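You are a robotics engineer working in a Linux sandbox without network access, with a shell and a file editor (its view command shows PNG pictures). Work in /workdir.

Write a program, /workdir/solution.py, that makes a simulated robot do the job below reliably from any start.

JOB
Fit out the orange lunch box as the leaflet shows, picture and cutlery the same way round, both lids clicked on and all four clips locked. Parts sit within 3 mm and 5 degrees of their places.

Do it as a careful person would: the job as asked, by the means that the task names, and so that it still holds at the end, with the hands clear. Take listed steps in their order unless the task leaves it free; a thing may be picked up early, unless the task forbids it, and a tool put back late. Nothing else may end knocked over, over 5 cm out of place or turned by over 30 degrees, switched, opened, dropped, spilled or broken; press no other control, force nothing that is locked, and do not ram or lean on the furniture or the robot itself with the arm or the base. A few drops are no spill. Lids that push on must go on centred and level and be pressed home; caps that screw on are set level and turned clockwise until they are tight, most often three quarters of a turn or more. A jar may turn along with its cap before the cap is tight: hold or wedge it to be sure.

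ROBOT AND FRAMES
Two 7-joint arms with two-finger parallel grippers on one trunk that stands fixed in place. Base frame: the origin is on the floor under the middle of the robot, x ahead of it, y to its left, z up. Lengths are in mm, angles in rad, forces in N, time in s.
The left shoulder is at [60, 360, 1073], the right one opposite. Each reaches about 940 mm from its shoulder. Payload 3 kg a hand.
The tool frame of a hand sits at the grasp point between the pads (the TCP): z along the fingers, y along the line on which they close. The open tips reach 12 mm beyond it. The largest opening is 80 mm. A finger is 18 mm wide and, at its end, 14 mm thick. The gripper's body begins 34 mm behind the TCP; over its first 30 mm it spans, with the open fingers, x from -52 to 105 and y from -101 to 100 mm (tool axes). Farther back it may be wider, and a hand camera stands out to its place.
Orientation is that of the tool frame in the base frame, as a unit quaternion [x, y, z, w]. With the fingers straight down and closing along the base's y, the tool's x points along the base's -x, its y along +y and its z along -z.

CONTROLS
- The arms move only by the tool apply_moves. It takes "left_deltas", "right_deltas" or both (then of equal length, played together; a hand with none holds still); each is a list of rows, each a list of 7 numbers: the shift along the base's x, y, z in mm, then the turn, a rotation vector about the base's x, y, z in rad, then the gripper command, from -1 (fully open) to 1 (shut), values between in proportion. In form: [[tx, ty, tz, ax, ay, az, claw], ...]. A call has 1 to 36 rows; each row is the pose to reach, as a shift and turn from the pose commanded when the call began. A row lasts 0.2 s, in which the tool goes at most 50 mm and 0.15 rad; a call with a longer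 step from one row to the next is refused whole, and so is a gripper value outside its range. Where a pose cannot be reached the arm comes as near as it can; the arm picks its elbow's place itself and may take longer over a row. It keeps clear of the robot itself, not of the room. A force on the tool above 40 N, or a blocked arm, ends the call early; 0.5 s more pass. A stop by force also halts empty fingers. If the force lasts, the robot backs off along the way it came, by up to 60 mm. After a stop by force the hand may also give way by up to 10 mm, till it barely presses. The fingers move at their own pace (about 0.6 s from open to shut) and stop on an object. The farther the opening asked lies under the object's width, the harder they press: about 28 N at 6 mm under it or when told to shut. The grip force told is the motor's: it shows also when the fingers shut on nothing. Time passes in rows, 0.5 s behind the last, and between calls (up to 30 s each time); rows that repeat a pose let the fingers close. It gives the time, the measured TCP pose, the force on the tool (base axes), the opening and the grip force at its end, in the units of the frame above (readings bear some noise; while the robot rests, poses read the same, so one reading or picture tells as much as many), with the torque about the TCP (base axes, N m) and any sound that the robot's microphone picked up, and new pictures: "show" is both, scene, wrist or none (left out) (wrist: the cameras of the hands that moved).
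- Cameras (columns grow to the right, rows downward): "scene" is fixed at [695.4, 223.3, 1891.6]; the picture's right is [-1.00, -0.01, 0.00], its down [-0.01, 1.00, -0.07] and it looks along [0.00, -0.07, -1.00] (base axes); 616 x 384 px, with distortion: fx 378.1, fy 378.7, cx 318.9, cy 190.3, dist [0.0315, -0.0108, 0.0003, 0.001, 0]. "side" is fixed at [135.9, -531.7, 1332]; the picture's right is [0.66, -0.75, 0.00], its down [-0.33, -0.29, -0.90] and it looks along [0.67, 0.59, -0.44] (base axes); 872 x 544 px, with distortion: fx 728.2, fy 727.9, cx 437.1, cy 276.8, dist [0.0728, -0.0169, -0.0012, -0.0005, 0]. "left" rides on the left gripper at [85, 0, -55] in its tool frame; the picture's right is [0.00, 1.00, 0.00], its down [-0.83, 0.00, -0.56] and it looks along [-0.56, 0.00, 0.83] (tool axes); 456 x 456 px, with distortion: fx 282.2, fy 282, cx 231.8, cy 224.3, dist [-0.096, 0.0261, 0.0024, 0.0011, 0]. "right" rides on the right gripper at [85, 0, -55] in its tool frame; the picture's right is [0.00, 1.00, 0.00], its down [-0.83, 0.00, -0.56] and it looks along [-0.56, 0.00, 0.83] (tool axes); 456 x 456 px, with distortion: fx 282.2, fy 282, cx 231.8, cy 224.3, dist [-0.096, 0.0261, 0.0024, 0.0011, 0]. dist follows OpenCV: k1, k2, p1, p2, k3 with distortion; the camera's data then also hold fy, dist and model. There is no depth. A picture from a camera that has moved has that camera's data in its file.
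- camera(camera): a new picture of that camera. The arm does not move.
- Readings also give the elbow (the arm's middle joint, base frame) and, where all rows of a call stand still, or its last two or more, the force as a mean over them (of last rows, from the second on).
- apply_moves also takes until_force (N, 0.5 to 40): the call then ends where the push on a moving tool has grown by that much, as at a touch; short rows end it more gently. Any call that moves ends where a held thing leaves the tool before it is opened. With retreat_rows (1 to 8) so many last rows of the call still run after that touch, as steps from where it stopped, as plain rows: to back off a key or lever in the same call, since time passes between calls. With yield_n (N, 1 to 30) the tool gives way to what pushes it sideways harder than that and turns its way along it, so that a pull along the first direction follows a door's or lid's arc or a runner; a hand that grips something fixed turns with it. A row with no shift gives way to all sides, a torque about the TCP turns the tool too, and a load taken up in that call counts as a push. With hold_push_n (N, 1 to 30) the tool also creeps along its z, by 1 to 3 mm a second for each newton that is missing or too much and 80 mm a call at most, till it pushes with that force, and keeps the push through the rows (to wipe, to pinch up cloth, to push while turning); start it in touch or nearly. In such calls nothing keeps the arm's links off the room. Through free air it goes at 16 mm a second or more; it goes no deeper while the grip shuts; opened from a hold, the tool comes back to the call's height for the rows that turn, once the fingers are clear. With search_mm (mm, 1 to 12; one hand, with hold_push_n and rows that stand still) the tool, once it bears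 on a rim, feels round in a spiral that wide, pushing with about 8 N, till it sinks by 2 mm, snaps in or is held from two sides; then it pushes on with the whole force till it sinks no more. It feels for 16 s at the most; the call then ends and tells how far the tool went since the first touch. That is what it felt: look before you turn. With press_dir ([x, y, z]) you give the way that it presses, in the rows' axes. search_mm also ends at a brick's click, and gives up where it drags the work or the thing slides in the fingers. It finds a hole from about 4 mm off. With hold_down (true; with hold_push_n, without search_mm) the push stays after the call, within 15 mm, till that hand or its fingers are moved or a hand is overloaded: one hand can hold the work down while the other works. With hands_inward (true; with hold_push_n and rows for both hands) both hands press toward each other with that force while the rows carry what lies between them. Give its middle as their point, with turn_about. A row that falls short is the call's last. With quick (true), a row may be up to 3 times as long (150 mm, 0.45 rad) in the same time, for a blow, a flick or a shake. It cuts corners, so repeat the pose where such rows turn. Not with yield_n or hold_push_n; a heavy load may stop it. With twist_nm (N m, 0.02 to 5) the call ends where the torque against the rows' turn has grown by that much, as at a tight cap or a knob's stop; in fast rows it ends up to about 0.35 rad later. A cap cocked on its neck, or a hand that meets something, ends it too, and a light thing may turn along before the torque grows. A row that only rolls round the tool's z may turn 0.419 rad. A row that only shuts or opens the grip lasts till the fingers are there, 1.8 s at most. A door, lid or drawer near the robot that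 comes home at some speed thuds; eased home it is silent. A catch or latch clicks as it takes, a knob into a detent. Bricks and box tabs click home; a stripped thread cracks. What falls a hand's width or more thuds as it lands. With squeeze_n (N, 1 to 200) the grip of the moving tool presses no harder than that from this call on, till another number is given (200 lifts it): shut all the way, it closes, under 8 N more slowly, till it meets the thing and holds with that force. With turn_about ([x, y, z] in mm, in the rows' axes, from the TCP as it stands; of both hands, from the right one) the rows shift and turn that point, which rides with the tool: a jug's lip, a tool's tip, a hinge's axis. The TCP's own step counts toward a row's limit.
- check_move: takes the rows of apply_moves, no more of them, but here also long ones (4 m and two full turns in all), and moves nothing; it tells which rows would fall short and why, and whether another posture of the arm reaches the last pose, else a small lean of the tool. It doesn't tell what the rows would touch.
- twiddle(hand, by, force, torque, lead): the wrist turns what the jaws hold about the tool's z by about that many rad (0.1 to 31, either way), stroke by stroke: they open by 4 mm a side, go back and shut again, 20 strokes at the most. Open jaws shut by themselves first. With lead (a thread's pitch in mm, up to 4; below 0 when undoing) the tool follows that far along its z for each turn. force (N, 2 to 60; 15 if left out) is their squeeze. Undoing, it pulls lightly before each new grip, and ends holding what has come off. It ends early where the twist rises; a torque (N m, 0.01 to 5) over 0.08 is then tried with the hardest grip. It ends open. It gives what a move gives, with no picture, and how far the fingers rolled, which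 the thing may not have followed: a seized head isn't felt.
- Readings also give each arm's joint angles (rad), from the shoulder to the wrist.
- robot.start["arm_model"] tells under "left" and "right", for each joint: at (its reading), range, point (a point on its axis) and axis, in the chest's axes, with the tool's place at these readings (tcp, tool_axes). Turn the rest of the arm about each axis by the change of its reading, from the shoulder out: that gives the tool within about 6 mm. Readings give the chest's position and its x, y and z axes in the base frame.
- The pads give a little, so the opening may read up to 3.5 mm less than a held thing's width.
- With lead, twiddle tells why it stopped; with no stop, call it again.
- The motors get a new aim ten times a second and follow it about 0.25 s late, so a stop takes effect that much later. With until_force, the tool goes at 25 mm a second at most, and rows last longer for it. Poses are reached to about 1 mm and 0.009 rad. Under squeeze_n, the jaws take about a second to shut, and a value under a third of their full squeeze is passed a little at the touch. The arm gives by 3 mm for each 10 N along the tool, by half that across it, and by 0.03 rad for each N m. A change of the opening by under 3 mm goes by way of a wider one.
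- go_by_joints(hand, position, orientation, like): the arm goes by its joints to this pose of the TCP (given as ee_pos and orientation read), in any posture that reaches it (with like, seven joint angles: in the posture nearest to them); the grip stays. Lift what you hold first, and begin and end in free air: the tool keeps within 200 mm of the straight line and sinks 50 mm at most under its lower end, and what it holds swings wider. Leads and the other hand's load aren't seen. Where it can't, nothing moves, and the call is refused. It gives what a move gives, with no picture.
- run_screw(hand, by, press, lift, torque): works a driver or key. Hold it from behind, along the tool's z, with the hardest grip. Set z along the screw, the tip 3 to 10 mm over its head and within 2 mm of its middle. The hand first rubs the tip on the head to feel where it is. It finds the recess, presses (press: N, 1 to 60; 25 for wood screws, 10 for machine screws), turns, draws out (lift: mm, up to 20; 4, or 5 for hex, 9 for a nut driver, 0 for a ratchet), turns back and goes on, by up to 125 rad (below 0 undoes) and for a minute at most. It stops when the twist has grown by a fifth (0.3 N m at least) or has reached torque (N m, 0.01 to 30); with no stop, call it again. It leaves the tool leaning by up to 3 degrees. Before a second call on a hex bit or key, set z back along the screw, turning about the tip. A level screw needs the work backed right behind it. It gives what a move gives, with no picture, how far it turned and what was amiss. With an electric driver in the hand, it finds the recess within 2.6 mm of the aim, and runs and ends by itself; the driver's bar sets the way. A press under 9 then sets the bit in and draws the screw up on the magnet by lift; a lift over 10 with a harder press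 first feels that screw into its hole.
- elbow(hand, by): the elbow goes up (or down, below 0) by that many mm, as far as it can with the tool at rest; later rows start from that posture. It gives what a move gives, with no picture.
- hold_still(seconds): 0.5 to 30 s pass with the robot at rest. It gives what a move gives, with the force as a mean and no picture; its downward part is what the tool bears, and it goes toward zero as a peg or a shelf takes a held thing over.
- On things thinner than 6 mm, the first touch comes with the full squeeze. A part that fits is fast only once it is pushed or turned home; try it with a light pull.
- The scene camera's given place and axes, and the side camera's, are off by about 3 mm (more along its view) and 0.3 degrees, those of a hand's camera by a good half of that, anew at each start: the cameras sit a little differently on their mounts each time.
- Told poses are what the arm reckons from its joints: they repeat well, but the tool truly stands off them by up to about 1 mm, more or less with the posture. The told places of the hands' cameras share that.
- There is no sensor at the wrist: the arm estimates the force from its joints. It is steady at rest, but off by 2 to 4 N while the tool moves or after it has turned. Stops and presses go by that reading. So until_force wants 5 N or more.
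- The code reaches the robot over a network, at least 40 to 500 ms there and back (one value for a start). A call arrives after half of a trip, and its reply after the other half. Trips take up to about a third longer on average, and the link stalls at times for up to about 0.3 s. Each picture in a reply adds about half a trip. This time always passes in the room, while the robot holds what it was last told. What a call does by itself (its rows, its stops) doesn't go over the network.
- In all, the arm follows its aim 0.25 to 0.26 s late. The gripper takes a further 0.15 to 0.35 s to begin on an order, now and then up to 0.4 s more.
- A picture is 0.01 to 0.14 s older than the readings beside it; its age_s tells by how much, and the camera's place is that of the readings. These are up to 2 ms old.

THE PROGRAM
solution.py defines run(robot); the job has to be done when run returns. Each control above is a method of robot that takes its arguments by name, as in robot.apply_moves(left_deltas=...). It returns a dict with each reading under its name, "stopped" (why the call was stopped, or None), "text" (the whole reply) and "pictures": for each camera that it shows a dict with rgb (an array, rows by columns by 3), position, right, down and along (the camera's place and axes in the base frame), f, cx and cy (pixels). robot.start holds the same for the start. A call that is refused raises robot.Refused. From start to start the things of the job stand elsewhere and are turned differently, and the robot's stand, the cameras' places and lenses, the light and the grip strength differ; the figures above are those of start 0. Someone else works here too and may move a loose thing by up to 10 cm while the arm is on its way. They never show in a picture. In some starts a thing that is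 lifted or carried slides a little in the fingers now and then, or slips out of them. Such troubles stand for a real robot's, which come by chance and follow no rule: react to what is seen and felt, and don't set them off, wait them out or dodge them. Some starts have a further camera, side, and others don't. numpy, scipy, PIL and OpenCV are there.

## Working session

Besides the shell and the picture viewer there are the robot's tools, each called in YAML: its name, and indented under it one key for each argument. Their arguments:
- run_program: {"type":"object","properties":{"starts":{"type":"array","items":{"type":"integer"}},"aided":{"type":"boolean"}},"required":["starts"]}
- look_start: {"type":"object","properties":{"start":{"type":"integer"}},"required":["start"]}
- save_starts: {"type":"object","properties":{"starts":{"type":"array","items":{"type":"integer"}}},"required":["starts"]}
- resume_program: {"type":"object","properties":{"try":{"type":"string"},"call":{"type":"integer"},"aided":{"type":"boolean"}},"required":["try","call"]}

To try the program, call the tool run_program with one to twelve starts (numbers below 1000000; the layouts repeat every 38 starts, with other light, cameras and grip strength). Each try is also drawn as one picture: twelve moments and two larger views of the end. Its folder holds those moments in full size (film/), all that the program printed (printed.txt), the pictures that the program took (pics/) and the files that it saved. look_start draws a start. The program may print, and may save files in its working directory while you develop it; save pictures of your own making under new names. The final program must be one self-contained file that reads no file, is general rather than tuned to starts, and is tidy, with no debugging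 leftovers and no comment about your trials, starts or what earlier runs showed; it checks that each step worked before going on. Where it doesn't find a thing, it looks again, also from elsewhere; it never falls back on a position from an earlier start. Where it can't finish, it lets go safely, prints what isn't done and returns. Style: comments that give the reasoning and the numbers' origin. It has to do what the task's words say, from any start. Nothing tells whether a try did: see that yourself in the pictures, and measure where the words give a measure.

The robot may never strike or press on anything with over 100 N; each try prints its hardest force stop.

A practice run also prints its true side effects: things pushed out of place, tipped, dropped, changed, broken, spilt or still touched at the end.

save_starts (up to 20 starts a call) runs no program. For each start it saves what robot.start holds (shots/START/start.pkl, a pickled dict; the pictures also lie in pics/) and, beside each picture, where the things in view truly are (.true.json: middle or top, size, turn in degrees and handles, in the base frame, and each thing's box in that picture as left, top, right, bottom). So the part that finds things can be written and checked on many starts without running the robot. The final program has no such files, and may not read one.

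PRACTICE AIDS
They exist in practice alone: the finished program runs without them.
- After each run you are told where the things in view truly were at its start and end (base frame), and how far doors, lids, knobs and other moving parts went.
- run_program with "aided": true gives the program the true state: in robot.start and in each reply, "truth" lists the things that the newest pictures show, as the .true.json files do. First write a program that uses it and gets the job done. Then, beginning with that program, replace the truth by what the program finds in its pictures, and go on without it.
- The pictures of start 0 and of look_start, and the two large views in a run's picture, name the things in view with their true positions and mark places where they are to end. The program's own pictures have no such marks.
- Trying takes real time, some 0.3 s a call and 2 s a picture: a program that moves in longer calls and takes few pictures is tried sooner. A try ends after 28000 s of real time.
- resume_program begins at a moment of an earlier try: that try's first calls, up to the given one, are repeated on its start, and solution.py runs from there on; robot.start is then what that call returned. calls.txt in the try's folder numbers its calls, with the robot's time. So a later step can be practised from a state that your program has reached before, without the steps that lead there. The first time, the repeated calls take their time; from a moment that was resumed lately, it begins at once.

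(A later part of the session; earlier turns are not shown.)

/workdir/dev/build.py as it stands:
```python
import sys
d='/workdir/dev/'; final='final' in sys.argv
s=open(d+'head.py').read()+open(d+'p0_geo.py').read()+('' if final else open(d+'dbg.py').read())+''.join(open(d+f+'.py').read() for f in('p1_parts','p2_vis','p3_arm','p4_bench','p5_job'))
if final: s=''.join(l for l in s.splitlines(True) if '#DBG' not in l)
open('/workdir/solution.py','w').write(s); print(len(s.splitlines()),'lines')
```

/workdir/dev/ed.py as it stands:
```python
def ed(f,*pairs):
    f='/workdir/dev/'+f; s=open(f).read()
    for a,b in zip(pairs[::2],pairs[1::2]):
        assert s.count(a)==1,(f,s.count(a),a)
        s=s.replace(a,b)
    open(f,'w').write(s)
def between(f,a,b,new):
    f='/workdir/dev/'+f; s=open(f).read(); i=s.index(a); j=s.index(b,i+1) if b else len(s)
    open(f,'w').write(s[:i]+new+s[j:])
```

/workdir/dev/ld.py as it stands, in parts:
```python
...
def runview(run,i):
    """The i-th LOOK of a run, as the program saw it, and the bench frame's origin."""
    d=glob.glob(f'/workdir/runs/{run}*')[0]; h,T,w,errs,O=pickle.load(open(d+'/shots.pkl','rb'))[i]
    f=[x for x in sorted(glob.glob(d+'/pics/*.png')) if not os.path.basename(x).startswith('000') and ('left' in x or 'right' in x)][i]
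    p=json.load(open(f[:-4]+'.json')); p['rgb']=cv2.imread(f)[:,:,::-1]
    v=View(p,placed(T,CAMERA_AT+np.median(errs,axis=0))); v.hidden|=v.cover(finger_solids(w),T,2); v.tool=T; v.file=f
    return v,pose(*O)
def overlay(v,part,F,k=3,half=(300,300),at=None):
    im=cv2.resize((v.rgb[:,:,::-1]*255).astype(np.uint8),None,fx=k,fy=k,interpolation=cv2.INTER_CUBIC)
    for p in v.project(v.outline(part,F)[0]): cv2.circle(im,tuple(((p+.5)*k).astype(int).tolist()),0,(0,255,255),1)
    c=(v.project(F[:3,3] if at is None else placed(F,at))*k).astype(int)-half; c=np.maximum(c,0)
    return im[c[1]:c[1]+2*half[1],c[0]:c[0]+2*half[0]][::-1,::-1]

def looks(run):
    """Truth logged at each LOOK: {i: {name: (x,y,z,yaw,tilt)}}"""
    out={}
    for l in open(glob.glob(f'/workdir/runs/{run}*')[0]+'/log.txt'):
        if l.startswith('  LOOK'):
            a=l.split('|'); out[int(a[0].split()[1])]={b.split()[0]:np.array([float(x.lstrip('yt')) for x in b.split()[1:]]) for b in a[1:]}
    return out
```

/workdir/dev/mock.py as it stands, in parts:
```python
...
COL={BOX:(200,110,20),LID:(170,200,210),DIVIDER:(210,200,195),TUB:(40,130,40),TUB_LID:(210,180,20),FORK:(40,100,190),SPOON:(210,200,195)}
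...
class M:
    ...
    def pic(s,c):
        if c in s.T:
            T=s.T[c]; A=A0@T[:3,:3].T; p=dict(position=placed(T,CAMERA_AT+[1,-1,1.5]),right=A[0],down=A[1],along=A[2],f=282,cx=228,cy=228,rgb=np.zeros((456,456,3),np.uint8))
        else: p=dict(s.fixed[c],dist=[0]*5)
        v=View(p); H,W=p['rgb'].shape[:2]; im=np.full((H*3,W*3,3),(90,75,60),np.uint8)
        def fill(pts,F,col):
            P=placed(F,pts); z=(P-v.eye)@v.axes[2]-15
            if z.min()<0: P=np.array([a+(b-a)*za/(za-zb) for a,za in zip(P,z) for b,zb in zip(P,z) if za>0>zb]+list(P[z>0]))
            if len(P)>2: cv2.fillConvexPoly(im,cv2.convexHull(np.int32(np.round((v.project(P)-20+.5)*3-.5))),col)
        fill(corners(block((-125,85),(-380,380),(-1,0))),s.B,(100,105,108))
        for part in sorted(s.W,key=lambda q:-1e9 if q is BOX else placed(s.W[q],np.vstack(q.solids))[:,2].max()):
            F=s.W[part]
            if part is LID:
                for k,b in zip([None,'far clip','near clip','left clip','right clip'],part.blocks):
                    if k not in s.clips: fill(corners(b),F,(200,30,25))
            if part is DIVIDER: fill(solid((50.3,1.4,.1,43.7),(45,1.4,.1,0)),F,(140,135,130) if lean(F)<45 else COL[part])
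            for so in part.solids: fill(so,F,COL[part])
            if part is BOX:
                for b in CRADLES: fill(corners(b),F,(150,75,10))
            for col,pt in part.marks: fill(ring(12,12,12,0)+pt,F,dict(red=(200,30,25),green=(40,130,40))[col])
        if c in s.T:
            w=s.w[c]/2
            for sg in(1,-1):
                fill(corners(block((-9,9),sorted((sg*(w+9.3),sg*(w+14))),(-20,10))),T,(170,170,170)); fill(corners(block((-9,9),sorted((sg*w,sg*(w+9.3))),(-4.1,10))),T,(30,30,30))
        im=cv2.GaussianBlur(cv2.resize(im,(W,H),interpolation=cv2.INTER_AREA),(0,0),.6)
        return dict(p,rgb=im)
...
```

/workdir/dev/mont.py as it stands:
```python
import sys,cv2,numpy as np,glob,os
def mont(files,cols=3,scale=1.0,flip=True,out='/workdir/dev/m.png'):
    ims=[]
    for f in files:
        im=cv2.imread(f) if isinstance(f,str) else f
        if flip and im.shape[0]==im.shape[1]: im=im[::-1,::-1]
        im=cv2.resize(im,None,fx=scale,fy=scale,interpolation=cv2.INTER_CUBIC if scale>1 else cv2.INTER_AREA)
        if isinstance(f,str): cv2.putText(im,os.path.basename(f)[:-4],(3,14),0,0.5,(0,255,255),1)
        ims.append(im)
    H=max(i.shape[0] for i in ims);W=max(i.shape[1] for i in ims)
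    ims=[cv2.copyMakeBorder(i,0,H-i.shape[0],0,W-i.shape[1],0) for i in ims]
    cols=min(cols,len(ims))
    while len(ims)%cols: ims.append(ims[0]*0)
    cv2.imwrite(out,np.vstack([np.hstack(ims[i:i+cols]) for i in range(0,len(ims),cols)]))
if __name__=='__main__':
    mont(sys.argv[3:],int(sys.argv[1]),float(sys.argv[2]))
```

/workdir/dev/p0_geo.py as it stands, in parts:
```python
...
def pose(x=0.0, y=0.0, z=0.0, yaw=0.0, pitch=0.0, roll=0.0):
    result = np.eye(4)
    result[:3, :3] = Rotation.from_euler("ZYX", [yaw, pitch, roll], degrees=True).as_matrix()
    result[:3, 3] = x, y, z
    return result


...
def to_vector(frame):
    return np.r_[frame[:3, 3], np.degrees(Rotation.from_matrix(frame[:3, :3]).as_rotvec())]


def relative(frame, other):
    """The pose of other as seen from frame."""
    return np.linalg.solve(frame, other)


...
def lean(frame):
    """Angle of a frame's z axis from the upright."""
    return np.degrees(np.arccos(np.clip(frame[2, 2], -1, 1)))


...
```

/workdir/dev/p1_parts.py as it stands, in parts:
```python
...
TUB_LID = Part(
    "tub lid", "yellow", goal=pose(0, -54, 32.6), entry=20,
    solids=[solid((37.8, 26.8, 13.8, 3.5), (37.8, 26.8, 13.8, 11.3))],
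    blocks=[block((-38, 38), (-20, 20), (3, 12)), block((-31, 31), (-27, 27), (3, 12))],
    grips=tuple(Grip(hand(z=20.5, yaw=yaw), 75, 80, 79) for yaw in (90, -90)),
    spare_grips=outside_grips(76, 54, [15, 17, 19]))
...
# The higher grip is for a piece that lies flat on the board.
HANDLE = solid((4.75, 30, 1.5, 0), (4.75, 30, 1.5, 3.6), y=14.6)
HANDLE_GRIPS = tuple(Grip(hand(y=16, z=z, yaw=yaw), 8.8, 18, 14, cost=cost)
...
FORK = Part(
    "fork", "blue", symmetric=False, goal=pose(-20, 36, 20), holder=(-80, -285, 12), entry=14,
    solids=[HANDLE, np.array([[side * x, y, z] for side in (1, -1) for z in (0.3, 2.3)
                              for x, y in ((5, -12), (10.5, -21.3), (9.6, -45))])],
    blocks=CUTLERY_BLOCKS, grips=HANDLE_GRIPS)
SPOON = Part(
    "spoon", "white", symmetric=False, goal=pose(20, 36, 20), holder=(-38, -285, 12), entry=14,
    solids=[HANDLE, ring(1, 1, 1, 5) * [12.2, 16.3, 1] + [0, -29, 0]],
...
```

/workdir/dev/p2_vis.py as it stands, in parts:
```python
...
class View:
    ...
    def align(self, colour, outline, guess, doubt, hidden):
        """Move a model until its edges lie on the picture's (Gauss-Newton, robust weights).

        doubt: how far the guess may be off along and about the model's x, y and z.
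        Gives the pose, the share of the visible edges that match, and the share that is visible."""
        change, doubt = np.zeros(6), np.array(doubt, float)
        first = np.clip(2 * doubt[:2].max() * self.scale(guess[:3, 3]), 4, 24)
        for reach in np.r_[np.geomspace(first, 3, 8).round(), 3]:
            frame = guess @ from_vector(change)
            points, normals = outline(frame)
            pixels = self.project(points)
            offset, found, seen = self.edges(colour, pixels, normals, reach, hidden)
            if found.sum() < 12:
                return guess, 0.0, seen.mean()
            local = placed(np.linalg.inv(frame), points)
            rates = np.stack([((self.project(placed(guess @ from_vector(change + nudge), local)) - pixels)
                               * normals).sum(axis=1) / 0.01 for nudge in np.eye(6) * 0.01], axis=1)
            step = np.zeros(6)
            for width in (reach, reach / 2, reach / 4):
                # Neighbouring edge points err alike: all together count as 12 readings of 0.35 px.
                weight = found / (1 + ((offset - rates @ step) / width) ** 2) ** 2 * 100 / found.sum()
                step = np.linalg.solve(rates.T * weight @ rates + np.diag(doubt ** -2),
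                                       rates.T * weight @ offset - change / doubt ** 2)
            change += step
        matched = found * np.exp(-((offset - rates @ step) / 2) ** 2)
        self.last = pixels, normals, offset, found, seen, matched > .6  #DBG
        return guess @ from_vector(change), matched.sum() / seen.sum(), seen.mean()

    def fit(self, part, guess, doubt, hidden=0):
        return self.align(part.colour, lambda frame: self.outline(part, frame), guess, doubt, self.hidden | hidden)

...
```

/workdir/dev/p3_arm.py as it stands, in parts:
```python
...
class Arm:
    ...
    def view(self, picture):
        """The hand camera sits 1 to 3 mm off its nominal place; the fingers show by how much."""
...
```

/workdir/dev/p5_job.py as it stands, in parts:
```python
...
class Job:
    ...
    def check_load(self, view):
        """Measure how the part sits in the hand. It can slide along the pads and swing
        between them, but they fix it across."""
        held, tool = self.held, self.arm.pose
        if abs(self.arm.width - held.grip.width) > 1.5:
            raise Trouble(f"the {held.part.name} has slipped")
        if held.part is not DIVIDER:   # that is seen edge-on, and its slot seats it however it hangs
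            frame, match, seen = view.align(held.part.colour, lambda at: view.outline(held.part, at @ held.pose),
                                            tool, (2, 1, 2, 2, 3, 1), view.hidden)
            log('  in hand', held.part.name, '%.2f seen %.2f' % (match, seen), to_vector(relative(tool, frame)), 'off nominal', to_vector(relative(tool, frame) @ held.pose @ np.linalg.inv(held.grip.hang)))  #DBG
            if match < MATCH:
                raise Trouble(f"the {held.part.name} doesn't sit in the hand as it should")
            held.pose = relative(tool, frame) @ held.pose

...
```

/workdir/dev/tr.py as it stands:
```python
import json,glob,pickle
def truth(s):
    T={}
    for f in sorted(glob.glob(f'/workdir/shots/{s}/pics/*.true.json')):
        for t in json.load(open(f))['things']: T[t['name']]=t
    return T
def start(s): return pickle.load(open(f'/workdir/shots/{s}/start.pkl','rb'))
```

```bash
cd /workdir/dev && python3 - <<'E'
from ed import *
ed('p1_parts.py',
'(4.75, 30, 1.5, 3.6), y=14.6)','(4.75, 30, 1.5, 3.6), y=14.7)',
'''holder=(-80, -285, 12), entry=14,
''','''holder=(-80, -285, 12), entry=14, guided=3,
    sharp=lambda points, eye: points[:, 1] > -40,   # the tines fade out before they end
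''',
'holder=(-38, -285, 12), entry=14,','holder=(-38, -285, 12), entry=14, guided=3,')
ed('p5_job.py','tool, (2, 1, 2, 2, 3, 1), view.hidden)','tool, (0.5, 1, 3, 2, 4, 1), view.hidden)')
ed('p2_vis.py','first = np.clip(2 * doubt[:2].max()','first = np.clip(2 * np.r_[doubt[:2], doubt[2] / 2].max()')
ed('mock.py',"            for so in part.solids: fill(so,F,COL[part])\n","            for so in part.solids: fill(so,F,COL[part])\n            if part is TUB_LID: fill(so,F,(150,128,14)); fill(so[so[:,2]>10],F,COL[part])\n")
E
python3 build.py
```

```text
1260 lines
```

run_program:
  starts: [40]
  aided: true

```text
start 40: the program ran to its end; ended at 554 s after 318 calls; force stops 0; side effects: none; picture: runs/024_start40/film.png
truly, at the start (base frame, mm): lunch box divider middle [680.0, 25.0, 791.0], turned -90.0 degrees; pickle tub middle [721.0, -50.0, 785.0], turned -90.0 degrees; small spoon middle [647.0, -100.0, 784.0], turned -90.0 degrees; small fork middle [605.0, -100.0, 783.0], turned -90.0 degrees; pickle tub lid middle [641.0, -207.0, 773.0], turned 152.0 degrees; balloon lunch box lid middle [675.0, 435.0, 799.0], turned -90.0 degrees; orange lunch box middle [685.0, 185.0, 794.0], turned -90.0 degrees; orange lunch box right end clip middle [675.0, 321.0, 805.0], turned to 110.0 degrees (shut 0.0, open 110.0); purple lunch box left end clip middle [695.0, -430.0, 932.0], turned to -0.0 degrees (shut 0.0, open 110.0); lunch box work board middle [665.0, 185.0, 779.0], turned -90.0 degrees; orange lunch box near side clip middle [600.0, 435.0, 805.0], turned to 110.0 degrees (shut 0.0, open 110.0); purple lunch box near side clip middle [635.0, -534.0, 932.0], turned to -0.0 degrees (shut 0.0, open 110.0); purple lunch box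 lid middle [700.0, -530.0, 941.0], turned -87.0 degrees; lunch box leaflet middle [879.0, 199.0, 893.0], turned -90.0 degrees; purple lunch box middle [700.0, -530.0, 915.0], turned -87.0 degrees; orange lunch box far side clip middle [750.0, 435.0, 805.0], turned to 110.0 degrees (shut 0.0, open 110.0)
truly, at the end (base frame, mm): lunch box divider middle [684.0, 122.0, 794.0], turned -179.0 degrees; pickle tub middle [641.0, 123.0, 788.0], turned -179.0 degrees; small spoon middle [739.0, 100.0, 792.0], turned -178.0 degrees; small fork middle [733.0, 140.0, 791.0], turned -179.0 degrees; pickle tub lid middle [641.0, 123.0, 807.0], turned 2.0 degrees; balloon lunch box lid middle [702.0, 120.0, 821.0], turned -179.0 degrees; purple lunch box near side clip middle [635.0, -534.0, 932.0], turned to -0.0 degrees (shut 0.0, open 110.0); purple lunch box left end clip middle [695.0, -430.0, 932.0], turned to -0.0 degrees (shut 0.0, open 110.0); purple lunch box lid middle [700.0, -530.0, 941.0], turned -87.0 degrees; purple lunch box middle [700.0, -530.0, 915.0], turned -87.0 degrees; purple lunch box far side clip middle [764.0, -527.0, 932.0], turned to -0.0 degrees (shut 0.0, open 110.0); orange lunch box right end clip middle [589.0, 118.0, 826.0], turned to 106.6 degrees (shut 0.0, open 110.0); lunch box work board middle [665.0, 185.0, 779.0], turned -90.0 degrees; orange lunch box near side clip middle [701.0, 194.0, 827.0], turned to 109.7 degrees (shut 0.0, open 110.0)
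truly, parts that move: orange lunch box right end clip turns from 0 (shut) to 110 (open) degrees: 110 at the start, 100 to 110 on the way, 106.6 at the end; purple lunch box left end clip turns from 0 (shut) to 110 (open) degrees: -0 at the start, -0 to -0 on the way, -0 at the end; orange lunch box near side clip turns from 0 (shut) to 110 (open) degrees: 110 at the start, 109.7 to 110 on the way, 109.7 at the end; purple lunch box near side clip turns from 0 (shut) to 110 (open) degrees: -0 at the start, -0 to -0 on the way, -0 at the end; orange lunch box far side clip turns from 0 (shut) to 110 (open) degrees: 110 at the start, 109.8 to 110 on the way, 109.8 at the end; purple lunch box far side clip turns from 0 (shut) to 110 (open) degrees: -0 at the start, -0 to -0 on the way, -0 at the end; orange lunch box left end clip turns from 0 (shut) to 110 (open) degrees: 110 at the start, 106.5 to 110 on the way, 110 at the end; right bench cupboard door turns from 0 (shut) to 108 (open) degrees: 0 at the start, 0 to 0 on the way, 0 at the end
box lid: the box's contents have shifted
divider: the divider is nowhere to be seen
divider: the divider is nowhere to be seen
divider: the left arm did not get there: out of reach
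divider: the left arm did not get there: out of reach
divider: the left arm did not get there: out of reach
Not done: divider, tub, tub lid, fork, spoon, box lid, near clip, far clip, right clip, left clip
```

```bash
cd /workdir/dev && ./lg 024 | grep -n -E "^(STEP|INSPECT|PUT|PRESS|CLIP|TROUBLE|PLAN)|in hand" | cut -c1-150 | head -70; ./lg 024 | grep -n LOOK | sed 's/|.*| box/box/' | awk '{k=$5" "$6" "$8; if(k!=p)print; p=k}' | head -20
```

```text
15:STEP divider
28:PLAN divider left [0 0 39. 0 0 0.] 2.2 None
42:PUT divider short 0.0 [0.5 -0.4] []
49:INSPECT divider 1.3 mm 0.1 deg [1.3 -0.2 0 0 0 -0.1]
50:STEP tub
51:PLAN tub left [0 0 31. 0 0 180.] 18.2 None
62: in hand tub 0.90 seen 0.72 [-1.2 0.1 0.4 0.1 1.1 0.2] off nominal [-0.6 0.1 0.3 0.1 1.1 0.2]
66:PUT tub short 0.2 [0.1 -0.4] []
73:INSPECT tub 0.8 mm 0.2 deg [-0.6 -0.5 0 0 0 179.8]
75:INSPECT divider 1.5 mm 0.0 deg [1.4 -0.3 0 0 0 -0.]
76:STEP tub lid
77:PLAN tub lid right [0 0 15. 0 0 0.] 53 [-75. -150 0 0 0 30.]
90: in hand tub lid 0.93 seen 0.77 [0.2 0 -0.9 -0.5 0.4 -0.1] off nominal [0.5 0 -0.7 -0.5 0.4 -0.1]
95:PLAN tub lid left [0 0 20.5 0 0 -90.] 75 None
107: in hand tub lid 0.97 seen 0.82 [-0.1 0 -0.6 -0.8 -0.2 0.3] off nominal [0 0 -1.2 -0.8 -0.2 0.3]
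112:PUT tub lid short -0.4 [0.6 -0.2] []
119:PRESS tub lid short 0.1 ['snap']
125:INSPECT tub lid 0.9 mm 0.7 deg [0.7 -0.5 0 0 0 0.7]
127:INSPECT divider 1.6 mm 0.1 deg [1.6 -0.2 0 0 0 -0.1]
128:STEP fork
129:PLAN fork left [0 16. 10 0 0 -90.] 8.8 None
140: in hand fork 0.89 seen 0.44 [0.8 -0.1 0.7 0.2 -0.3 0.2] off nominal [0.5 -0.1 0.5 0.2 -0.3 0.2]
144:PUT fork short -0.5 [0.3 -1.1] []
151:INSPECT fork 1.1 mm 0.1 deg [1. 0.5 0 0 0 -0.1]
153:INSPECT tub lid 0.5 mm 0.6 deg [-0.2 -0.4 0 0 0 0.6]
155:INSPECT divider 1.2 mm 0.0 deg [1.1 -0.3 0 0 0 0.]
156:STEP spoon
157:PLAN spoon left [0 16. 10 0 0 -90.] 8.8 None
168: in hand spoon 0.92 seen 0.56 [0.2 -0.1 -0.3 0.4 -0.1 0.1] off nominal [-0.5 -0.1 -0.4 0.4 -0.1 0.1]
172:PUT spoon short -0.0 [0.4 0.] []
179:INSPECT spoon 0.3 mm 0.8 deg [0.3 0.1 0 0 0 -0.8]
181:INSPECT fork 6.8 mm 17.5 deg [3.6 1.3 -5.6 7.6 -15.7 1.2]
183:INSPECT tub lid 0.9 mm 0.5 deg [0.6 -0.6 0 0 0 0.5]
185:INSPECT divider 1.6 mm 0.0 deg [1.5 -0.4 0 0 0 0.]
186:STEP fork
190:PLAN fork left [0 16. 10 0 0 -90.] 8.8 None
201: in hand fork 0.84 seen 0.44 [0.7 -0.1 0.7 0.6 -0.9 -0.] off nominal [0.4 -0.1 1.6 0.6 -0.9 -0.]
205:PUT fork short -0.7 [0.2 0.2] []
212:INSPECT spoon 0.4 mm 1.1 deg [0.4 -0.2 0 0 0 -1.1]
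214:INSPECT fork 6.9 mm 16.4 deg [3.1 2.6 -5.5 6.1 -15.2 0.8]
216:INSPECT tub lid 0.9 mm 0.5 deg [0.7 -0.5 0 0 0 0.5]
218:INSPECT divider 1.2 mm 0.0 deg [1.1 -0.4 0 0 0 0.]
219:STEP fork
223:PLAN fork left [0 16. 10 0 0 -90.] 8.8 None
234: in hand fork 0.89 seen 0.44 [0.7 0.1 0.5 0.4 -0.2 0.1] off nominal [0.6 0.1 0.3 0.4 -0.2 0.1]
238:PUT fork short -0.6 [0.1 0.4] []
245:INSPECT spoon 0.4 mm 0.6 deg [0.3 -0.2 0 0 0 -0.6]
247:INSPECT fork 1.7 mm 0.2 deg [1.1 1.3 0 0 0 -0.2]
249:INSPECT tub lid 0.5 mm 0.3 deg [0.3 -0.4 0 0 0 0.3]
251:INSPECT divider 1.4 mm 0.0 deg [1.4 -0.4 0 0 0 0.]
252:STEP fork
253:PLAN fork left [0 16. 10 0 0 -90.] 8.8 None
264: in hand fork 0.86 seen 0.44 [0.7 -0.1 0.9 0.3 -0.4 -0.] off nominal [0.4 -0.1 0.4 0.3 -0.4 -0.]
268:PUT fork short -0.7 [0.6 -0.] []
275:INSPECT spoon 0.5 mm 0.9 deg [0.2 -0.4 0 0 0 -0.9]
277:INSPECT fork 2.0 mm 0.1 deg [1.2 1.6 0 0 0 -0.1]
279:INSPECT tub lid 0.6 mm 0.5 deg [0.5 -0.3 0 0 0 0.5]
281:INSPECT divider 1.4 mm 0.0 deg [1.3 -0.4 0 0 0 0.]
282:STEP fork
283:PLAN fork left [0 16. 10 0 0 -90.] 8.8 None
294: in hand fork 0.88 seen 0.43 [0.8 0 0.5 0.4 -0.2 0.4] off nominal [1.3 0 0.5 0.4 -0.2 0.4]
298:PUT fork short -0.7 [0.1 -0.4] []
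305:INSPECT spoon 0.4 mm 1.0 deg [0.2 -0.4 0 0 0 -1.]
307:INSPECT fork 1.0 mm 0.5 deg [0.8 0.7 0 0 0 -0.5]
309:INSPECT tub lid 0.7 mm 0.5 deg [0.6 -0.3 0 0 0 0.5]
311:INSPECT divider 1.1 mm 0.1 deg [1.1 -0.3 0 0 0 0.1]
312:STEP box lid
313:PLAN box lid left [0 111. 10.5 0 0 -90.] 54.2 None
325: in hand box lid 0.86 seen 0.57 [-0.4 -0.1 -1.7 0 0.7 0.4] off nominal [1.5 -0.1 -2.6 0 0.7 0.4]
329:PUT box lid short 2.4 [0.4 0.2] []
8: LOOK 0 box 685 185 794 y0 t0
81: LOOK 8 | div 687 167 794 y0 t0 | tub 684 130 788 y0 t0 | spoon 647 -100 784 y0 t0 | fork 605 -100 783 y0 t0 | tlid 641 -207 773 y242 t12 | lid 675 435 799 y0 t0
89: LOOK 9 box 685 185 794 y0 t0
122: LOOK 12 box 684 185 794 y0 t0
148: LOOK 15 box 683 185 794 y0 t0
176: LOOK 18 box 684 186 794 y0 t0
209: LOOK 22 box 683 187 794 y1 t0
233: LOOK 25 box 683 186 794 y1 t0
242: LOOK 26 box 682 187 794 y1 t0
263: LOOK 28 box 682 188 794 y1 t0
272: LOOK 29 box 681 189 794 y2 t0
293: LOOK 31 box 681 188 794 y2 t0
315: LOOK 33 | div 683 170 794 y2 t0 | tub 683 135 788 y2 t0 | spoon 699 225 792 y2 t0 | fork 660 224 791 y1 t0 | tlid 683 135 807 y183 t0 | lid 675 435 799 y0 t0
324: LOOK 34 box 681 188 794 y2 t0
332: LOOK 35 box 681 189 794 y2 t0
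345: LOOK 36 box 681 187 794 y2 t0
361: LOOK 38 box 680 186 859 y2 t3
366: LOOK 39 box 726 133 920 y270 t10
386: LOOK 40 box 703 120 794 y-89 t0
406: LOOK 47 | div 684 122 794 y-89 t0 | tub 641 123 788 y-89 t0 | spoon 739 100 792 y-88 t0 | fork 733 140 791 y-89 t0 | tlid 641 123 807 y92 t0 | lid 702 120 821 y-89 t0
```

View /workdir/runs/024_start40/film.png

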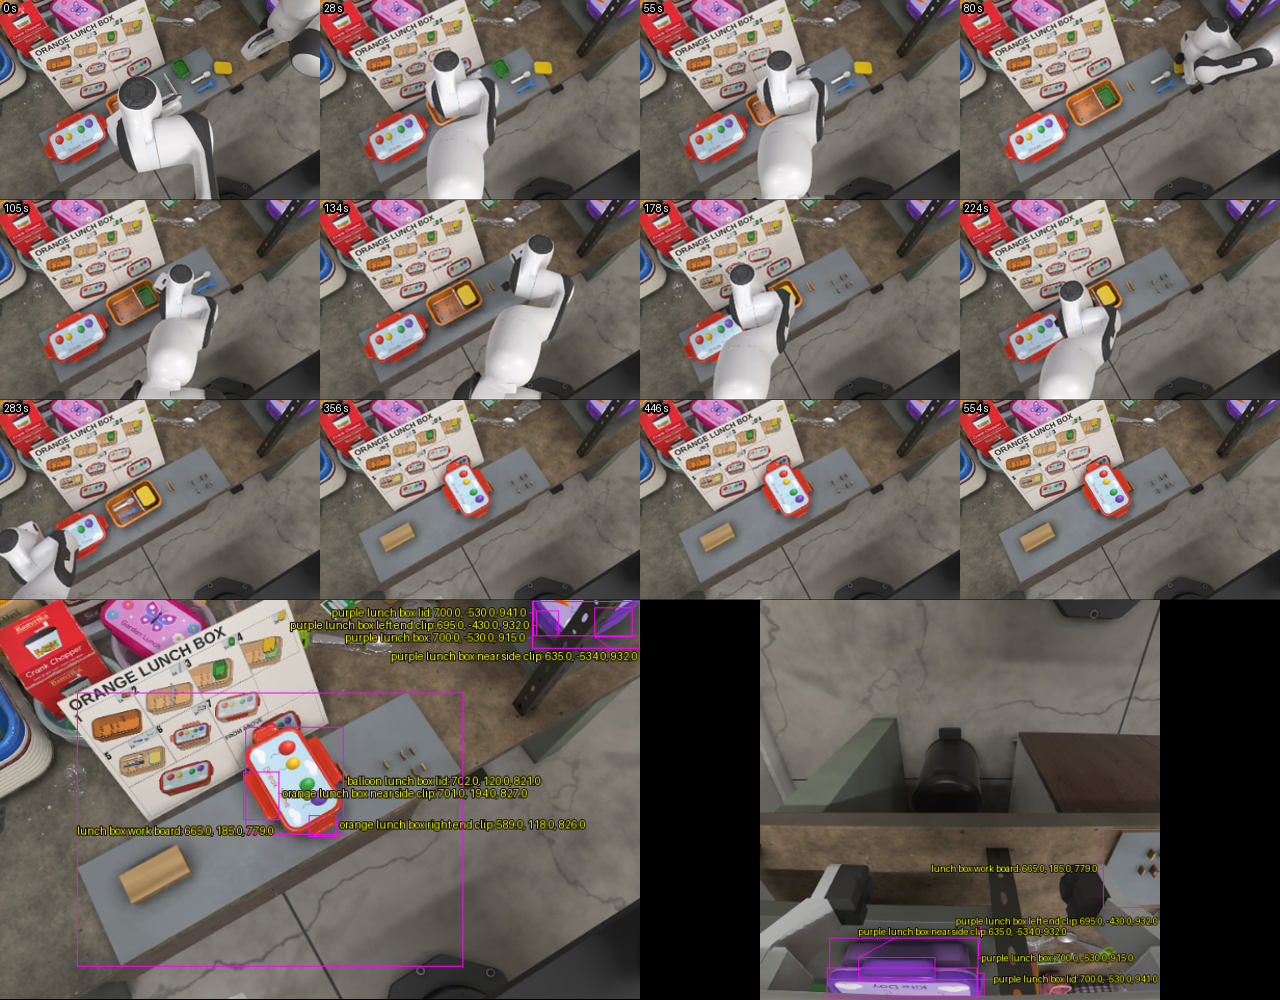

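```bash
cd /workdir/dev && ./lg 024 | sed -n '128,182p;312,362p' | cut -c1-170 | sed 's/| div.*| \(fork\|box\)/\1/'
```

```text
STEP fork
PLAN fork left [0 16. 10 0 0 -90.] 8.8 None
 134.4 l [-81.1 -269.1 102.4] e43 yaw -90.3 [-0.2 0.] err [-0.5 -0.3 0.4] F -0.9 0.3 -1.0 w 17.6 0.1
 LOOK 13 box 68
 measure fork free 0.90 flat 0.89 seen 1.00 [-79. -286.5 12. 0 0 -0.] free-flat [-0.2 0.4 1. 0.5 6.7 0.]
 135.5 l [-79.7 -270.6 46.9] e45 yaw -90.2 [-0.2 0.] err [-0.1 -0.3 0.9] F 2.3 1.0 -0.7 w 17.6 0.1
 138.3 l [-79.5 -270.3 21.8] e46 yaw -90.2 [-0.2 0.] err [0.1 0 -0.2] F -3.5 0.3 2.4 w 17.6 0.0
 139.7 l [-79.2 -270 21.8] e45 yaw -90.2 [0.1 -0.1] err [0.4 0.3 -0.2] F -3.1 -0.4 2.0 w 9.0 39.5
 140.8 l [-79.1 -269.8 42.2] e45 yaw -90.2 [0.1 -0.1] err [0.5 0.5 0.2] F -2.6 0.1 1.1 w 9.0 38.4
 142.0 l [-79.4 -269.6 96.8] e43 yaw -90.2 [0.1 -0.1] err [0.1 0.6 -0.2] F -0.9 0.3 -0.2 w 9.0 39.0
 145.6 l [-20.8 51.6 99.7] e35 yaw -90.6 [0.1 -0.1] err [-0.5 -0.8 -0.1] F -2.2 -1.2 0.9 w 9.0 38.9
 LOOK 14 box 68
 in hand fork 0.89 seen 0.44 [0.8 -0.1 0.7 0.2 -0.3 0.2] off nominal [0.5 -0.1 0.5 0.2 -0.3 0.2]
 confirm orange box 0.98 seen 0.91 [0.2 0.6 -0.5 0 0 -0.1]
 147.1 l [-19.4 51.8 44.5] e39 yaw -90.7 [0.2 -0.2] err [0.4 -0.5 -0.] F -2.9 -1.5 1.9 w 9.0 39.3
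 150.3 l [-19.5 51.2 30.] e40 yaw -90.4 [0.1 -0.2] err [0.4 -1.1 3.5] F -0.9 0.8 -1.8 w 9.0 39.6 TOUCH12
PUT fork short -0.5 [0.3 -1.1] []
 151.4 l [-19.6 51.3 29.9] e39 yaw -90.4 [0.1 -0.2] err [-0.1 0.1 -0.1] F -1.2 0.8 -1.8 w 14.0 0.0
 152.8 l [-20.1 51.5 74.7] e37 yaw -90.4 [0.1 -0.2] err [-0.4 0.4 -0.3] F 1.3 0.3 -0.3 w 14.0 0.1
 156.0 l [-0.4 0.4 160.1] e2 yaw 0.0 [-0.1 0.3] err [0.1 -0.2 0.1] F -3.0 -0.8 -2.4 w 79.5 0.0
 LOOK 15 box 683 
 measure orange box free 0.76 flat 0.99 seen 1.00 [-2.1 0.5 0 0 0 0.5] free-flat [-0.4 -0.5 0 1.8 2.2 1.8]
 measure fork free 0.98 flat 0.94 seen 1.00 [-21.3 36.8 20 0 0 0.3] free-flat [1.9 0.7 -5. 6. -13.9 0.9]
INSPECT fork 1.1 mm 0.1 deg [1. 0.5 0 0 0 -0.1]
 measure tub lid free 0.94 flat 0.92 seen 1.00 [-1.8 -54. 32.6 0 0 1.1] free-flat [-0.1 0.1 0.1 1. -0.8 0.2]
INSPECT tub lid 0.5 mm 0.6 deg [-0.2 -0.4 0 0 0 0.6]
 measure divider free 0.99 flat 0.99 seen 1.00 [-0.8 -17.9 3. 0 0 0.5] free-flat [-1.7 -0.6 2.8 -1.1 -0.5 0.1]
INSPECT divider 1.2 mm 0.0 deg [1.1 -0.3 0 0 0 0.]
STEP spoon
PLAN spoon left [0 16. 10 0 0 -90.] 8.8 None
 159.6 l [-38. -268.8 101.8] e42 yaw -90.2 [0.4 0.1] err [0.6 0.1 -0.2] F 1.4 0.3 -1.3 w 17.6 0.0
 LOOK 16 box 683 
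 measure spoon free 0.98 flat 0.97 seen 1.00 [-36.8 -285.3 12. 0 0 -0.1] free-flat [0 1.7 3.3 2.5 0.7 0.]
 160.9 l [-38. -269.2 46.6] e43 yaw -90.0 [0.3 0.] err [-0.6 0 0.6] F -0.3 3.0 -0.8 w 17.6 0.0
 164.7 l [-37.1 -268.8 22.1] e42 yaw -90.0 [0.3 0.] err [0.3 0.4 0.1] F -0.5 -2.2 0.8 w 17.6 0.0
 165.8 l [-37.2 -268.5 21.9] e43 yaw -90.0 [-0.2 -0.2] err [0.1 0.6 -0.1] F -0.4 -1.7 0.5 w 9.0 38.8
 167.0 l [-37.8 -268.7 42.3] e43 yaw -90.0 [-0.1 -0.1] err [-0.5 0.4 0.3] F 0.9 -1.2 -0.2 w 9.0 39.0
 168.2 l [-36.8 -267.8 97.3] e43 yaw -90.0 [-0.2 -0.2] err [0.6 1.3 0.2] F 2.6 -0.5 0.1 w 9.0 38.9
 171.0 l [17.6 53.1 100.1] e41 yaw -89.7 [0 0.2] err [-0.1 -0.2 0.2] F 1.4 -2.2 0.6 w 9.0 39.2
 LOOK 17 box 683 1
 in hand spoon 0.92 seen 0.56 [0.2 -0.1 -0.3 0.4 -0.1 0.1] off nominal [-0.5 -0.1 -0.4 0.4 -0.1 0.1]
 confirm orange box 0.94 seen 0.91 [0.7 -0.2 -0.3 0 0 0.1]
 172.5 l [18.6 53.4 43.8] e44 yaw -89.7 [-0.2 -0.2] err [0.3 0.4 0.2] F 0.7 -2.5 0.9 w 9.0 38.7
 175.7 l [18.7 53. 29.6] e43 yaw -89.8 [-0.2 -0.5] err [0.4 0.1 4.] F 0.7 0.4 0.8 w 9.0 39.1 TOUCH13
PUT spoon short -0.0 [0.4 0.] []
 176.9 l [17.9 53.5 29.9] e44 yaw -89.8 [-0.2 -0.5] err [-0.8 0.5 0.3] F 1.4 0.6 0.7 w 14.0 0.0
 178.3 l [17.7 53.6 74.1] e42 yaw -89.8 [-0.2 -0.5] err [-0.6 0.5 -0.5] F 1.0 0.3 -0.9 w 14.0 0.0
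 181.5 l [-1.3 0.2 160.8] e4 yaw 0.6 [0.1 0.2] err [0 -0.1 0.8] F -2.0 0.7 -2.4 w 80.1 0.0
 LOOK 18 box 684 1
 measure orange box free 0.99 flat 0.98 seen 1.00 [-1.3 1.1 0 0 0 0.1] free-flat [-0.2 0 -0.3 0 0.3 -0.]
 measure spoon free 0.90 flat 0.90 seen 1.00 [18.9 37.2 20 0 0 -0.7] free-flat [-0.2 -0.1 0.5 -0.5 -0.2 -0.3]
INSPECT spoon 0.3 mm 0.8 deg [0.3 0.1 0 0 0 -0.8]
 measure fork free 0.98 flat 0.92 seen 1.00 [-20.1 37.4 20 0 0 0.2] free-flat [2.3 0.9 -5.6 7.6 -15.7 1.1]
INSPECT fork 6.8 mm 17.5 deg [3.6 1.3 -5.6 7.6 -15.7 1.2]
 measure tub lid free 0.95 flat 0.95 seen 1.00 [-0.6 -53.5 32.6 0 0 0.6] free-flat [-0.2 0.2 -0.1 0.4 0.6 -0.2]
STEP box lid
PLAN box lid left [0 111. 10.5 0 0 -90.] 54.2 None
 278.5 l [-8.8 360.5 115.5] e19 yaw -90.4 [-0.2 0.1] err [0.3 -0.6 0.] F 0.8 -2.3 0.5 w 61.6 0.0
 LOOK 33 fork 660 224 791 y1 t0 | tlid 683 135 807 y183 t0 | lid 675 435 799 y0 t0
 measure box lid free 1.00 flat 0.99 seen 1.00 [-9.6 250.1 25. 0 0 0.1] free-flat [0 0.2 -0.2 0.2 0.1 -0.]
 279.7 l [-8. 364.1 60.2] e20 yaw -90.2 [-0.2 0.] err [0.9 -0.1 0.7] F -1.7 -1.5 0.5 w 61.6 0.0
 282.7 l [-9.1 363.8 34.9] e19 yaw -90.0 [0.3 -0.2] err [-0.2 -0.4 -0.6] F 1.0 0.3 -0.2 w 61.6 0.1
 283.9 l [-8.8 359.3 34.6] e20 yaw -90.2 [0.3 -0.2] err [0.1 -0.4 -0.9] F 0.5 1.3 -0.6 w 61.6 0.1
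 285.5 l [-8.9 359.3 34.6] e20 yaw -90.0 [0.2 -0.1] err [0 -0.3 -0.8] F 0.3 1.3 -0.4 w 54.0 39.1
 286.7 l [-9.2 359.2 54.9] e20 yaw -90.0 [0.4 -0.1] err [-0.3 -0.4 -0.5] F 1.6 2.6 0.6 w 54.0 39.0
 287.9 l [-9.1 359.5 110.1] e19 yaw -90.0 [0.2 0.] err [-0.1 0.1 -0.2] F -0.7 0.4 -0.7 w 54.0 38.6
 290.3 l [-7.6 113.1 125.3] e28 yaw -88.0 [-2.9 -0.2] err [-0.1 0.5 -0.4] F 1.8 0.9 1.3 w 54.0 38.4
 LOOK 34 box 681 1
 in hand box lid 0.86 seen 0.57 [-0.4 -0.1 -1.7 0 0.7 0.4] off nominal [1.5 -0.1 -2.6 0 0.7 0.4]
 confirm orange box 0.87 seen 0.65 [-0.1 0 0.1 0 0 0.]
 291.7 l [-7.6 113.5 72.1] e33 yaw -87.6 [-3.8 -0.2] err [0 0.6 0.1] F 0.3 -0.8 0.9 w 54.0 39.0
 294.4 l [-7.2 113.1 56.4] e33 yaw -87.6 [-3.8 -0.2] err [0.4 0.2 6.4] F 1.8 1.0 -0.1 w 54.0 38.6 TOUCH11
PUT box lid short 2.4 [0.4 0.2] []
 296.0 l [-6.9 113. 124.2] e29 yaw -87.5 [-3.8 -0.] err [0.3 -0.1 0.2] F 0.4 0.7 -1.9 w 54.0 38.6
 296.8 l [-7.9 113.3 124.3] e30 yaw -87.6 [-3.8 0.] err [-0.3 0.4 0.3] F 0.2 0.4 -1.6 w 54.0 39.0
 LOOK 35 box 681 1
 in hand box lid 0.86 seen 0.58 [-0.3 0.2 0.4 -0.1 0 -0.2] off nominal [1.2 0 -2.2 -0.1 0.7 0.2]
 confirm orange box 0.87 seen 0.66 [0.4 -0.1 0.1 0 0 -0.1]
 298.1 l [-7.7 112.3 72.4] e33 yaw -88.1 [-3.2 -0.5] err [-0.5 -0.9 -0.] F -0.2 0.7 -1.1 w 54.0 39.1
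 301.5 l [-6.9 113.3 54.1] e35 yaw -88.1 [-3.6 -0.1] err [0.2 0 3.7] F 1.3 0.7 3.2 w 54.0 38.7 TOUCH14
PUT box lid short -0.3 [0.3 0.1] []
 302.9 l [-7.4 113.3 53.6] e35 yaw -88.1 [-3.6 -0.1] err [-0.5 0 -0.5] F 0.8 0.5 0.6 w 64.1 0.0
 304.3 l [-7.4 119.5 98.4] e32 yaw -88.1 [-3.6 -0.1] err [-0.3 0.3 -0.4] F 0.5 0.4 1.2 w 64.1 0.0
 306.0 l [-4.1 2.7 88.] e34 yaw -88.4 [-0.3 0.2] err [-0.4 -0.9 0.] F -0.3 0.8 -1.3 w 0.0 30.4
 309.3 l [-3.5 4.2 68.8] e35 yaw -88.4 [0.1 -0.1] err [0.1 0.4 6.8] F -0.6 -0.4 2.5 w 0.0 29.9 heard: snap TOUCH14
PRESS box lid short 0.8 ['snap']
 310.3 l [-4.5 2.7 79.9] e35 yaw -88.4 [0.1 -0.2] err [-0.8 -0.9 -0.1] F 0.6 -1.2 1.7 w 0.0 30.4
 313.5 l [-3.4 3.5 159.9] e0 yaw 0.5 [-0.2 -0.2] err [0.3 -0.1 -0.1] F -2.1 -0.2 -0.2 w 80.1 0.1
 LOOK 36 box 681 1
 measure box lid free 1.00 flat 0.99 seen 1.00 [-4. 1.4 46. 0 0 1.9] free-flat [0 0 0.5 0 0.1 0.]
INSPECT box lid 2.2 mm 0.1 deg [-0.4 -2.1 0 0 0 -0.1]
STEP box lid
PLAN box lid right [0 -111. 10.5 0 0 90.] 54.2 None
 316.6 l [-304.4 264.7 233.4] e44 yaw 0.1 [-0.1 -0.] err [-0.2 -0.4 -0.4] F -0.8 -0.6 -0.2 w 80.1 0.0
 320.0 r [-2. -111.6 135.9] e-25 yaw 91.5 [-0.4 0.1] err [-0.9 0 -0.6] F -1.1 1.0 0.5 w 62.2 0.1
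 LOOK 37 box 681 1
 measure box lid free 1.00 flat 0.98 seen 1.00 [-3.8 1.9 46. 0 0 2.1] free-flat [0 0.2 0.9 0.4 -0.1 0.]
 321.2 r [-0.2 -111.9 80.6] e-27 yaw 91.9 [0.1 -0.4] err [-0.2 0.1 0.1] F -1.7 0.9 0.7 w 62.2 0.1
 324.0 r [-0.3 -112.3 57.1] e-26 yaw 91.8 [0.1 -0.2] err [-0.3 -0.3 0.6] F 1.6 0.5 0.9 w 62.2 0.0
 325.2 r [-0.5 -108. 56.5] e-26 yaw 91.9 [0.2 -0.3] err [-0.4 -0.5 0.] F 1.5 -0.8 -0.8 w 62.2 0.2
 326.7 r [-0.5 -107.9 56.5] e-26 yaw 91.9 [0.2 -0.3] err [-0.3 -0.3 0.] F 2.0 0.4 -0.3 w 54.0 38.9
 328.0 r [-0.8 -107.5 76.4] e-26 yaw 91.9 [-0.1 -0.2] err [-0.6 0.1 -0.1] F 1.2 1.8 -4.2 w 54.0 39.0
 329.1 r [-0.9 -108. 131.7] e-25 yaw 91.9 [0.1 -0.1] err [-0.5 -0.4 0.2] F 2.3 -0.2 -2.3 w 54.0 38.9
 329.9 r [-1.2 -108.5 126.9] e-28 yaw 91.9 [3. -0.] err [-0.5 -0.1 0.3] F 2.0 -0.1 -2.3 w 54.0 38.9
 LOOK 38 box 680 1
 in hand box lid 0.96 seen 0.51 [-0.6 0.4 -1.7 0.3 3.3 -0.1] off nominal [0.5 0.4 -1.8 0.3 3.3 -0.1]
```

```bash
cd /workdir/dev && cat > t.py <<'E'
from ld import *
L=looks('024')
v,O=runview('024',18)
F=O@pose(-20.1,37.4,20,.2)
a=overlay(v,FORK,F,k=6,half=(450,330),at=[15,0,0])
cv2.imwrite('m.png',a)
E
python3 t.py
```

```text
(no output)
```

View /workdir/dev/m.png

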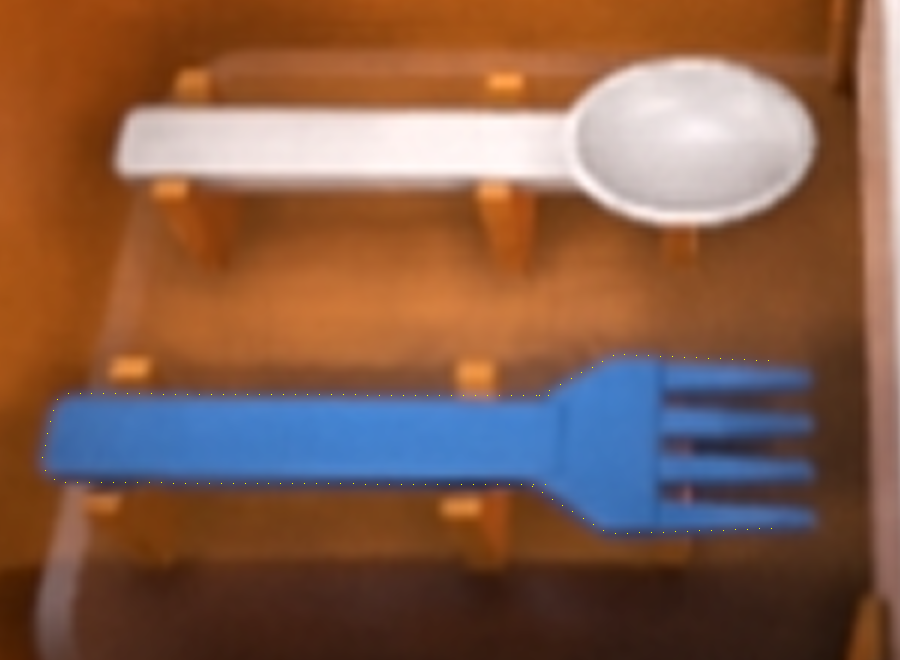

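```bash
cd /workdir/dev && cat > t.py <<'E'
from ld import *
def head(zs): return np.array([[side * x, y, z] for side in (1, -1) for z in zs for x, y in ((5, -12.4), (10.3, -21.3), (9.4, -45))])
V={'old':FORK,'top':replace(FORK,solids=[s[s[:,2]>2] for s in FORK.solids]),'top2':replace(FORK,solids=[HANDLE[HANDLE[:,2]>2],head([2.6])])}
for run in('023','024'):
  L=looks(run)
  for i in range(13,min(33,max(L)+1)):
    v,O=runview(run,i)
    if 'fork' not in L[i]: continue
    t=L[i]['fork']; F=pose(*t[:3]-[0,0,2],t[3]); held=t[2]>820
    if t[4]>1 or held: continue
    s='%d %s '%(i,'held' if held else 'h%d'%(v.tool[2,3]-t[2]))
    for n,m in V.items():
        G,ma,se=v.fit(m,F,(3,3,.6,.1,.1,3)); H,mb,_=v.fit(m,F,(4,4,8,10,10,5))
        s+='| %s %.2f %.2f l%d %s '%(n,ma,mb,lean(H),to_vector(relative(F,G))[[0,1]])
    print(s)
E
python3 t.py
```

```text
13 h87 | old 0.91 0.91 l2 [-0.5  -0.15] | top 0.89 0.90 l1 [-0.51  1.17] | top2 0.90 0.91 l2 [-0.51  1.33] 
15 h138 | old 0.94 0.97 l13 [-1.31 -0.08] | top 0.97 0.98 l5 [-1.79 -0.06] | top2 0.96 0.97 l5 [-1.85  0.  ] 
16 h88 | old 0.96 0.98 l3 [-1.1  -0.79] | top 0.95 0.98 l3 [-1.09  0.6 ] | top2 0.94 0.99 l4 [-1.09  0.64] 
18 h137 | old 0.93 0.97 l17 [-0.47  0.13] | top 0.98 0.99 l5 [-1.01  0.16] | top2 0.98 0.99 l4 [-1.06  0.26] 
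19 h88 | old 0.95 0.98 l3 [-0.25 -0.29] | top 0.95 0.98 l3 [-0.24  1.11] | top2 0.93 0.99 l4 [-0.24  1.16] 
24 h138 | old 0.95 0.98 l15 [-0.01 -0.51] | top 0.98 0.99 l6 [-0.57 -0.5 ] | top2 0.97 0.99 l5 [-0.63 -0.43] 
25 h87 | old 0.96 0.98 l3 [-0.27 -0.68] | top 0.95 0.98 l3 [-0.27  0.73] | top2 0.95 0.99 l3 [-0.25  0.79] 
29 h138 | old 0.93 0.98 l17 [-0.65  0.05] | top 0.98 0.99 l4 [-1.22  0.05] | top2 0.98 0.99 l4 [-1.25  0.14] 
30 h87 | old 0.94 0.98 l3 [-0.61 -0.91] | top 0.95 0.98 l3 [-0.62  0.49] | top2 0.93 0.99 l4 [-0.61  0.54] 
32 h137 | old 0.93 0.98 l16 [-0.06 -0.44] | top 0.97 0.98 l5 [-0.65 -0.35] | top2 0.98 0.99 l5 [-0.71 -0.27] 
13 h88 | old 0.88 0.90 l1 [-0.2  -1.56] | top 0.89 0.89 l1 [-0.19 -0.2 ] | top2 0.89 0.90 l2 [-0.19  0.06] 
15 h138 | old 0.94 0.98 l15 [ 0.39 -0.22] | top 0.98 0.99 l5 [-0.17 -0.22] | top2 0.98 0.99 l4 [-0.22 -0.12] 
16 h80 | old 0.00 0.00 l0 [0. 0.] | top 0.00 0.00 l0 [0. 0.] | top2 0.00 0.00 l0 [0. 0.] 
17 h78 | old 0.87 0.94 l5 [-0.56 -2.99] | top 0.97 0.97 l1 [ 0.03 -1.25] | top2 0.96 0.97 l0 [ 0.08 -1.21] 
18 h139 | old 0.93 0.98 l17 [0.56 0.48] | top 0.98 0.99 l5 [0.05 0.52] | top2 0.98 0.99 l4 [-0.01  0.58] 
19 h102 | old 0.90 0.88 l8 [0.15 0.19] | top 0.98 0.99 l3 [-0.26  0.42] | top2 0.97 0.99 l3 [-0.36  0.48] 
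20 h87 | old 0.96 0.98 l2 [ 0.22 -1.25] | top 0.97 0.98 l2 [0.22 0.19] | top2 0.96 0.98 l3 [0.23 0.26] 
22 h138 | old 0.92 0.98 l16 [ 0.52 -0.11] | top 0.98 0.99 l5 [ 0.03 -0.1 ] | top2 0.98 0.99 l4 [-0.04 -0.03] 
23 h102 | old 0.88 0.86 l7 [ 0.91 -0.29] | top 0.97 0.98 l3 [ 0.44 -0.06] | top2 0.96 0.98 l3 [0.38 0.03] 
24 h88 | old 0.94 0.98 l2 [ 0.26 -1.19] | top 0.97 0.96 l0 [0.28 0.2 ] | top2 0.94 0.99 l3 [0.29 1.17] 
26 h137 | old 0.93 0.98 l17 [0.63 0.13] | top 0.99 0.99 l4 [0.13 0.22] | top2 0.98 0.99 l3 [0.07 0.29] 
27 h87 | old 0.96 0.98 l2 [ 0.34 -1.35] | top 0.96 0.98 l3 [0.35 0.1 ] | top2 0.93 0.95 l1 [0.35 0.38] 
29 h138 | old 0.93 0.98 l17 [0.35 0.43] | top 0.98 0.98 l5 [-0.19  0.48] | top2 0.98 0.98 l4 [-0.24  0.54] 
30 h88 | old 0.96 0.99 l6 [-0.31 -1.1 ] | top 0.96 0.98 l3 [-0.31  0.35] | top2 0.94 0.99 l3 [-0.3   1.68] 
32 h137 | old 0.93 0.98 l16 [0.2  0.53] | top 0.98 0.99 l5 [-0.3   0.57] | top2 0.97 0.99 l4 [-0.37  0.64] 
```

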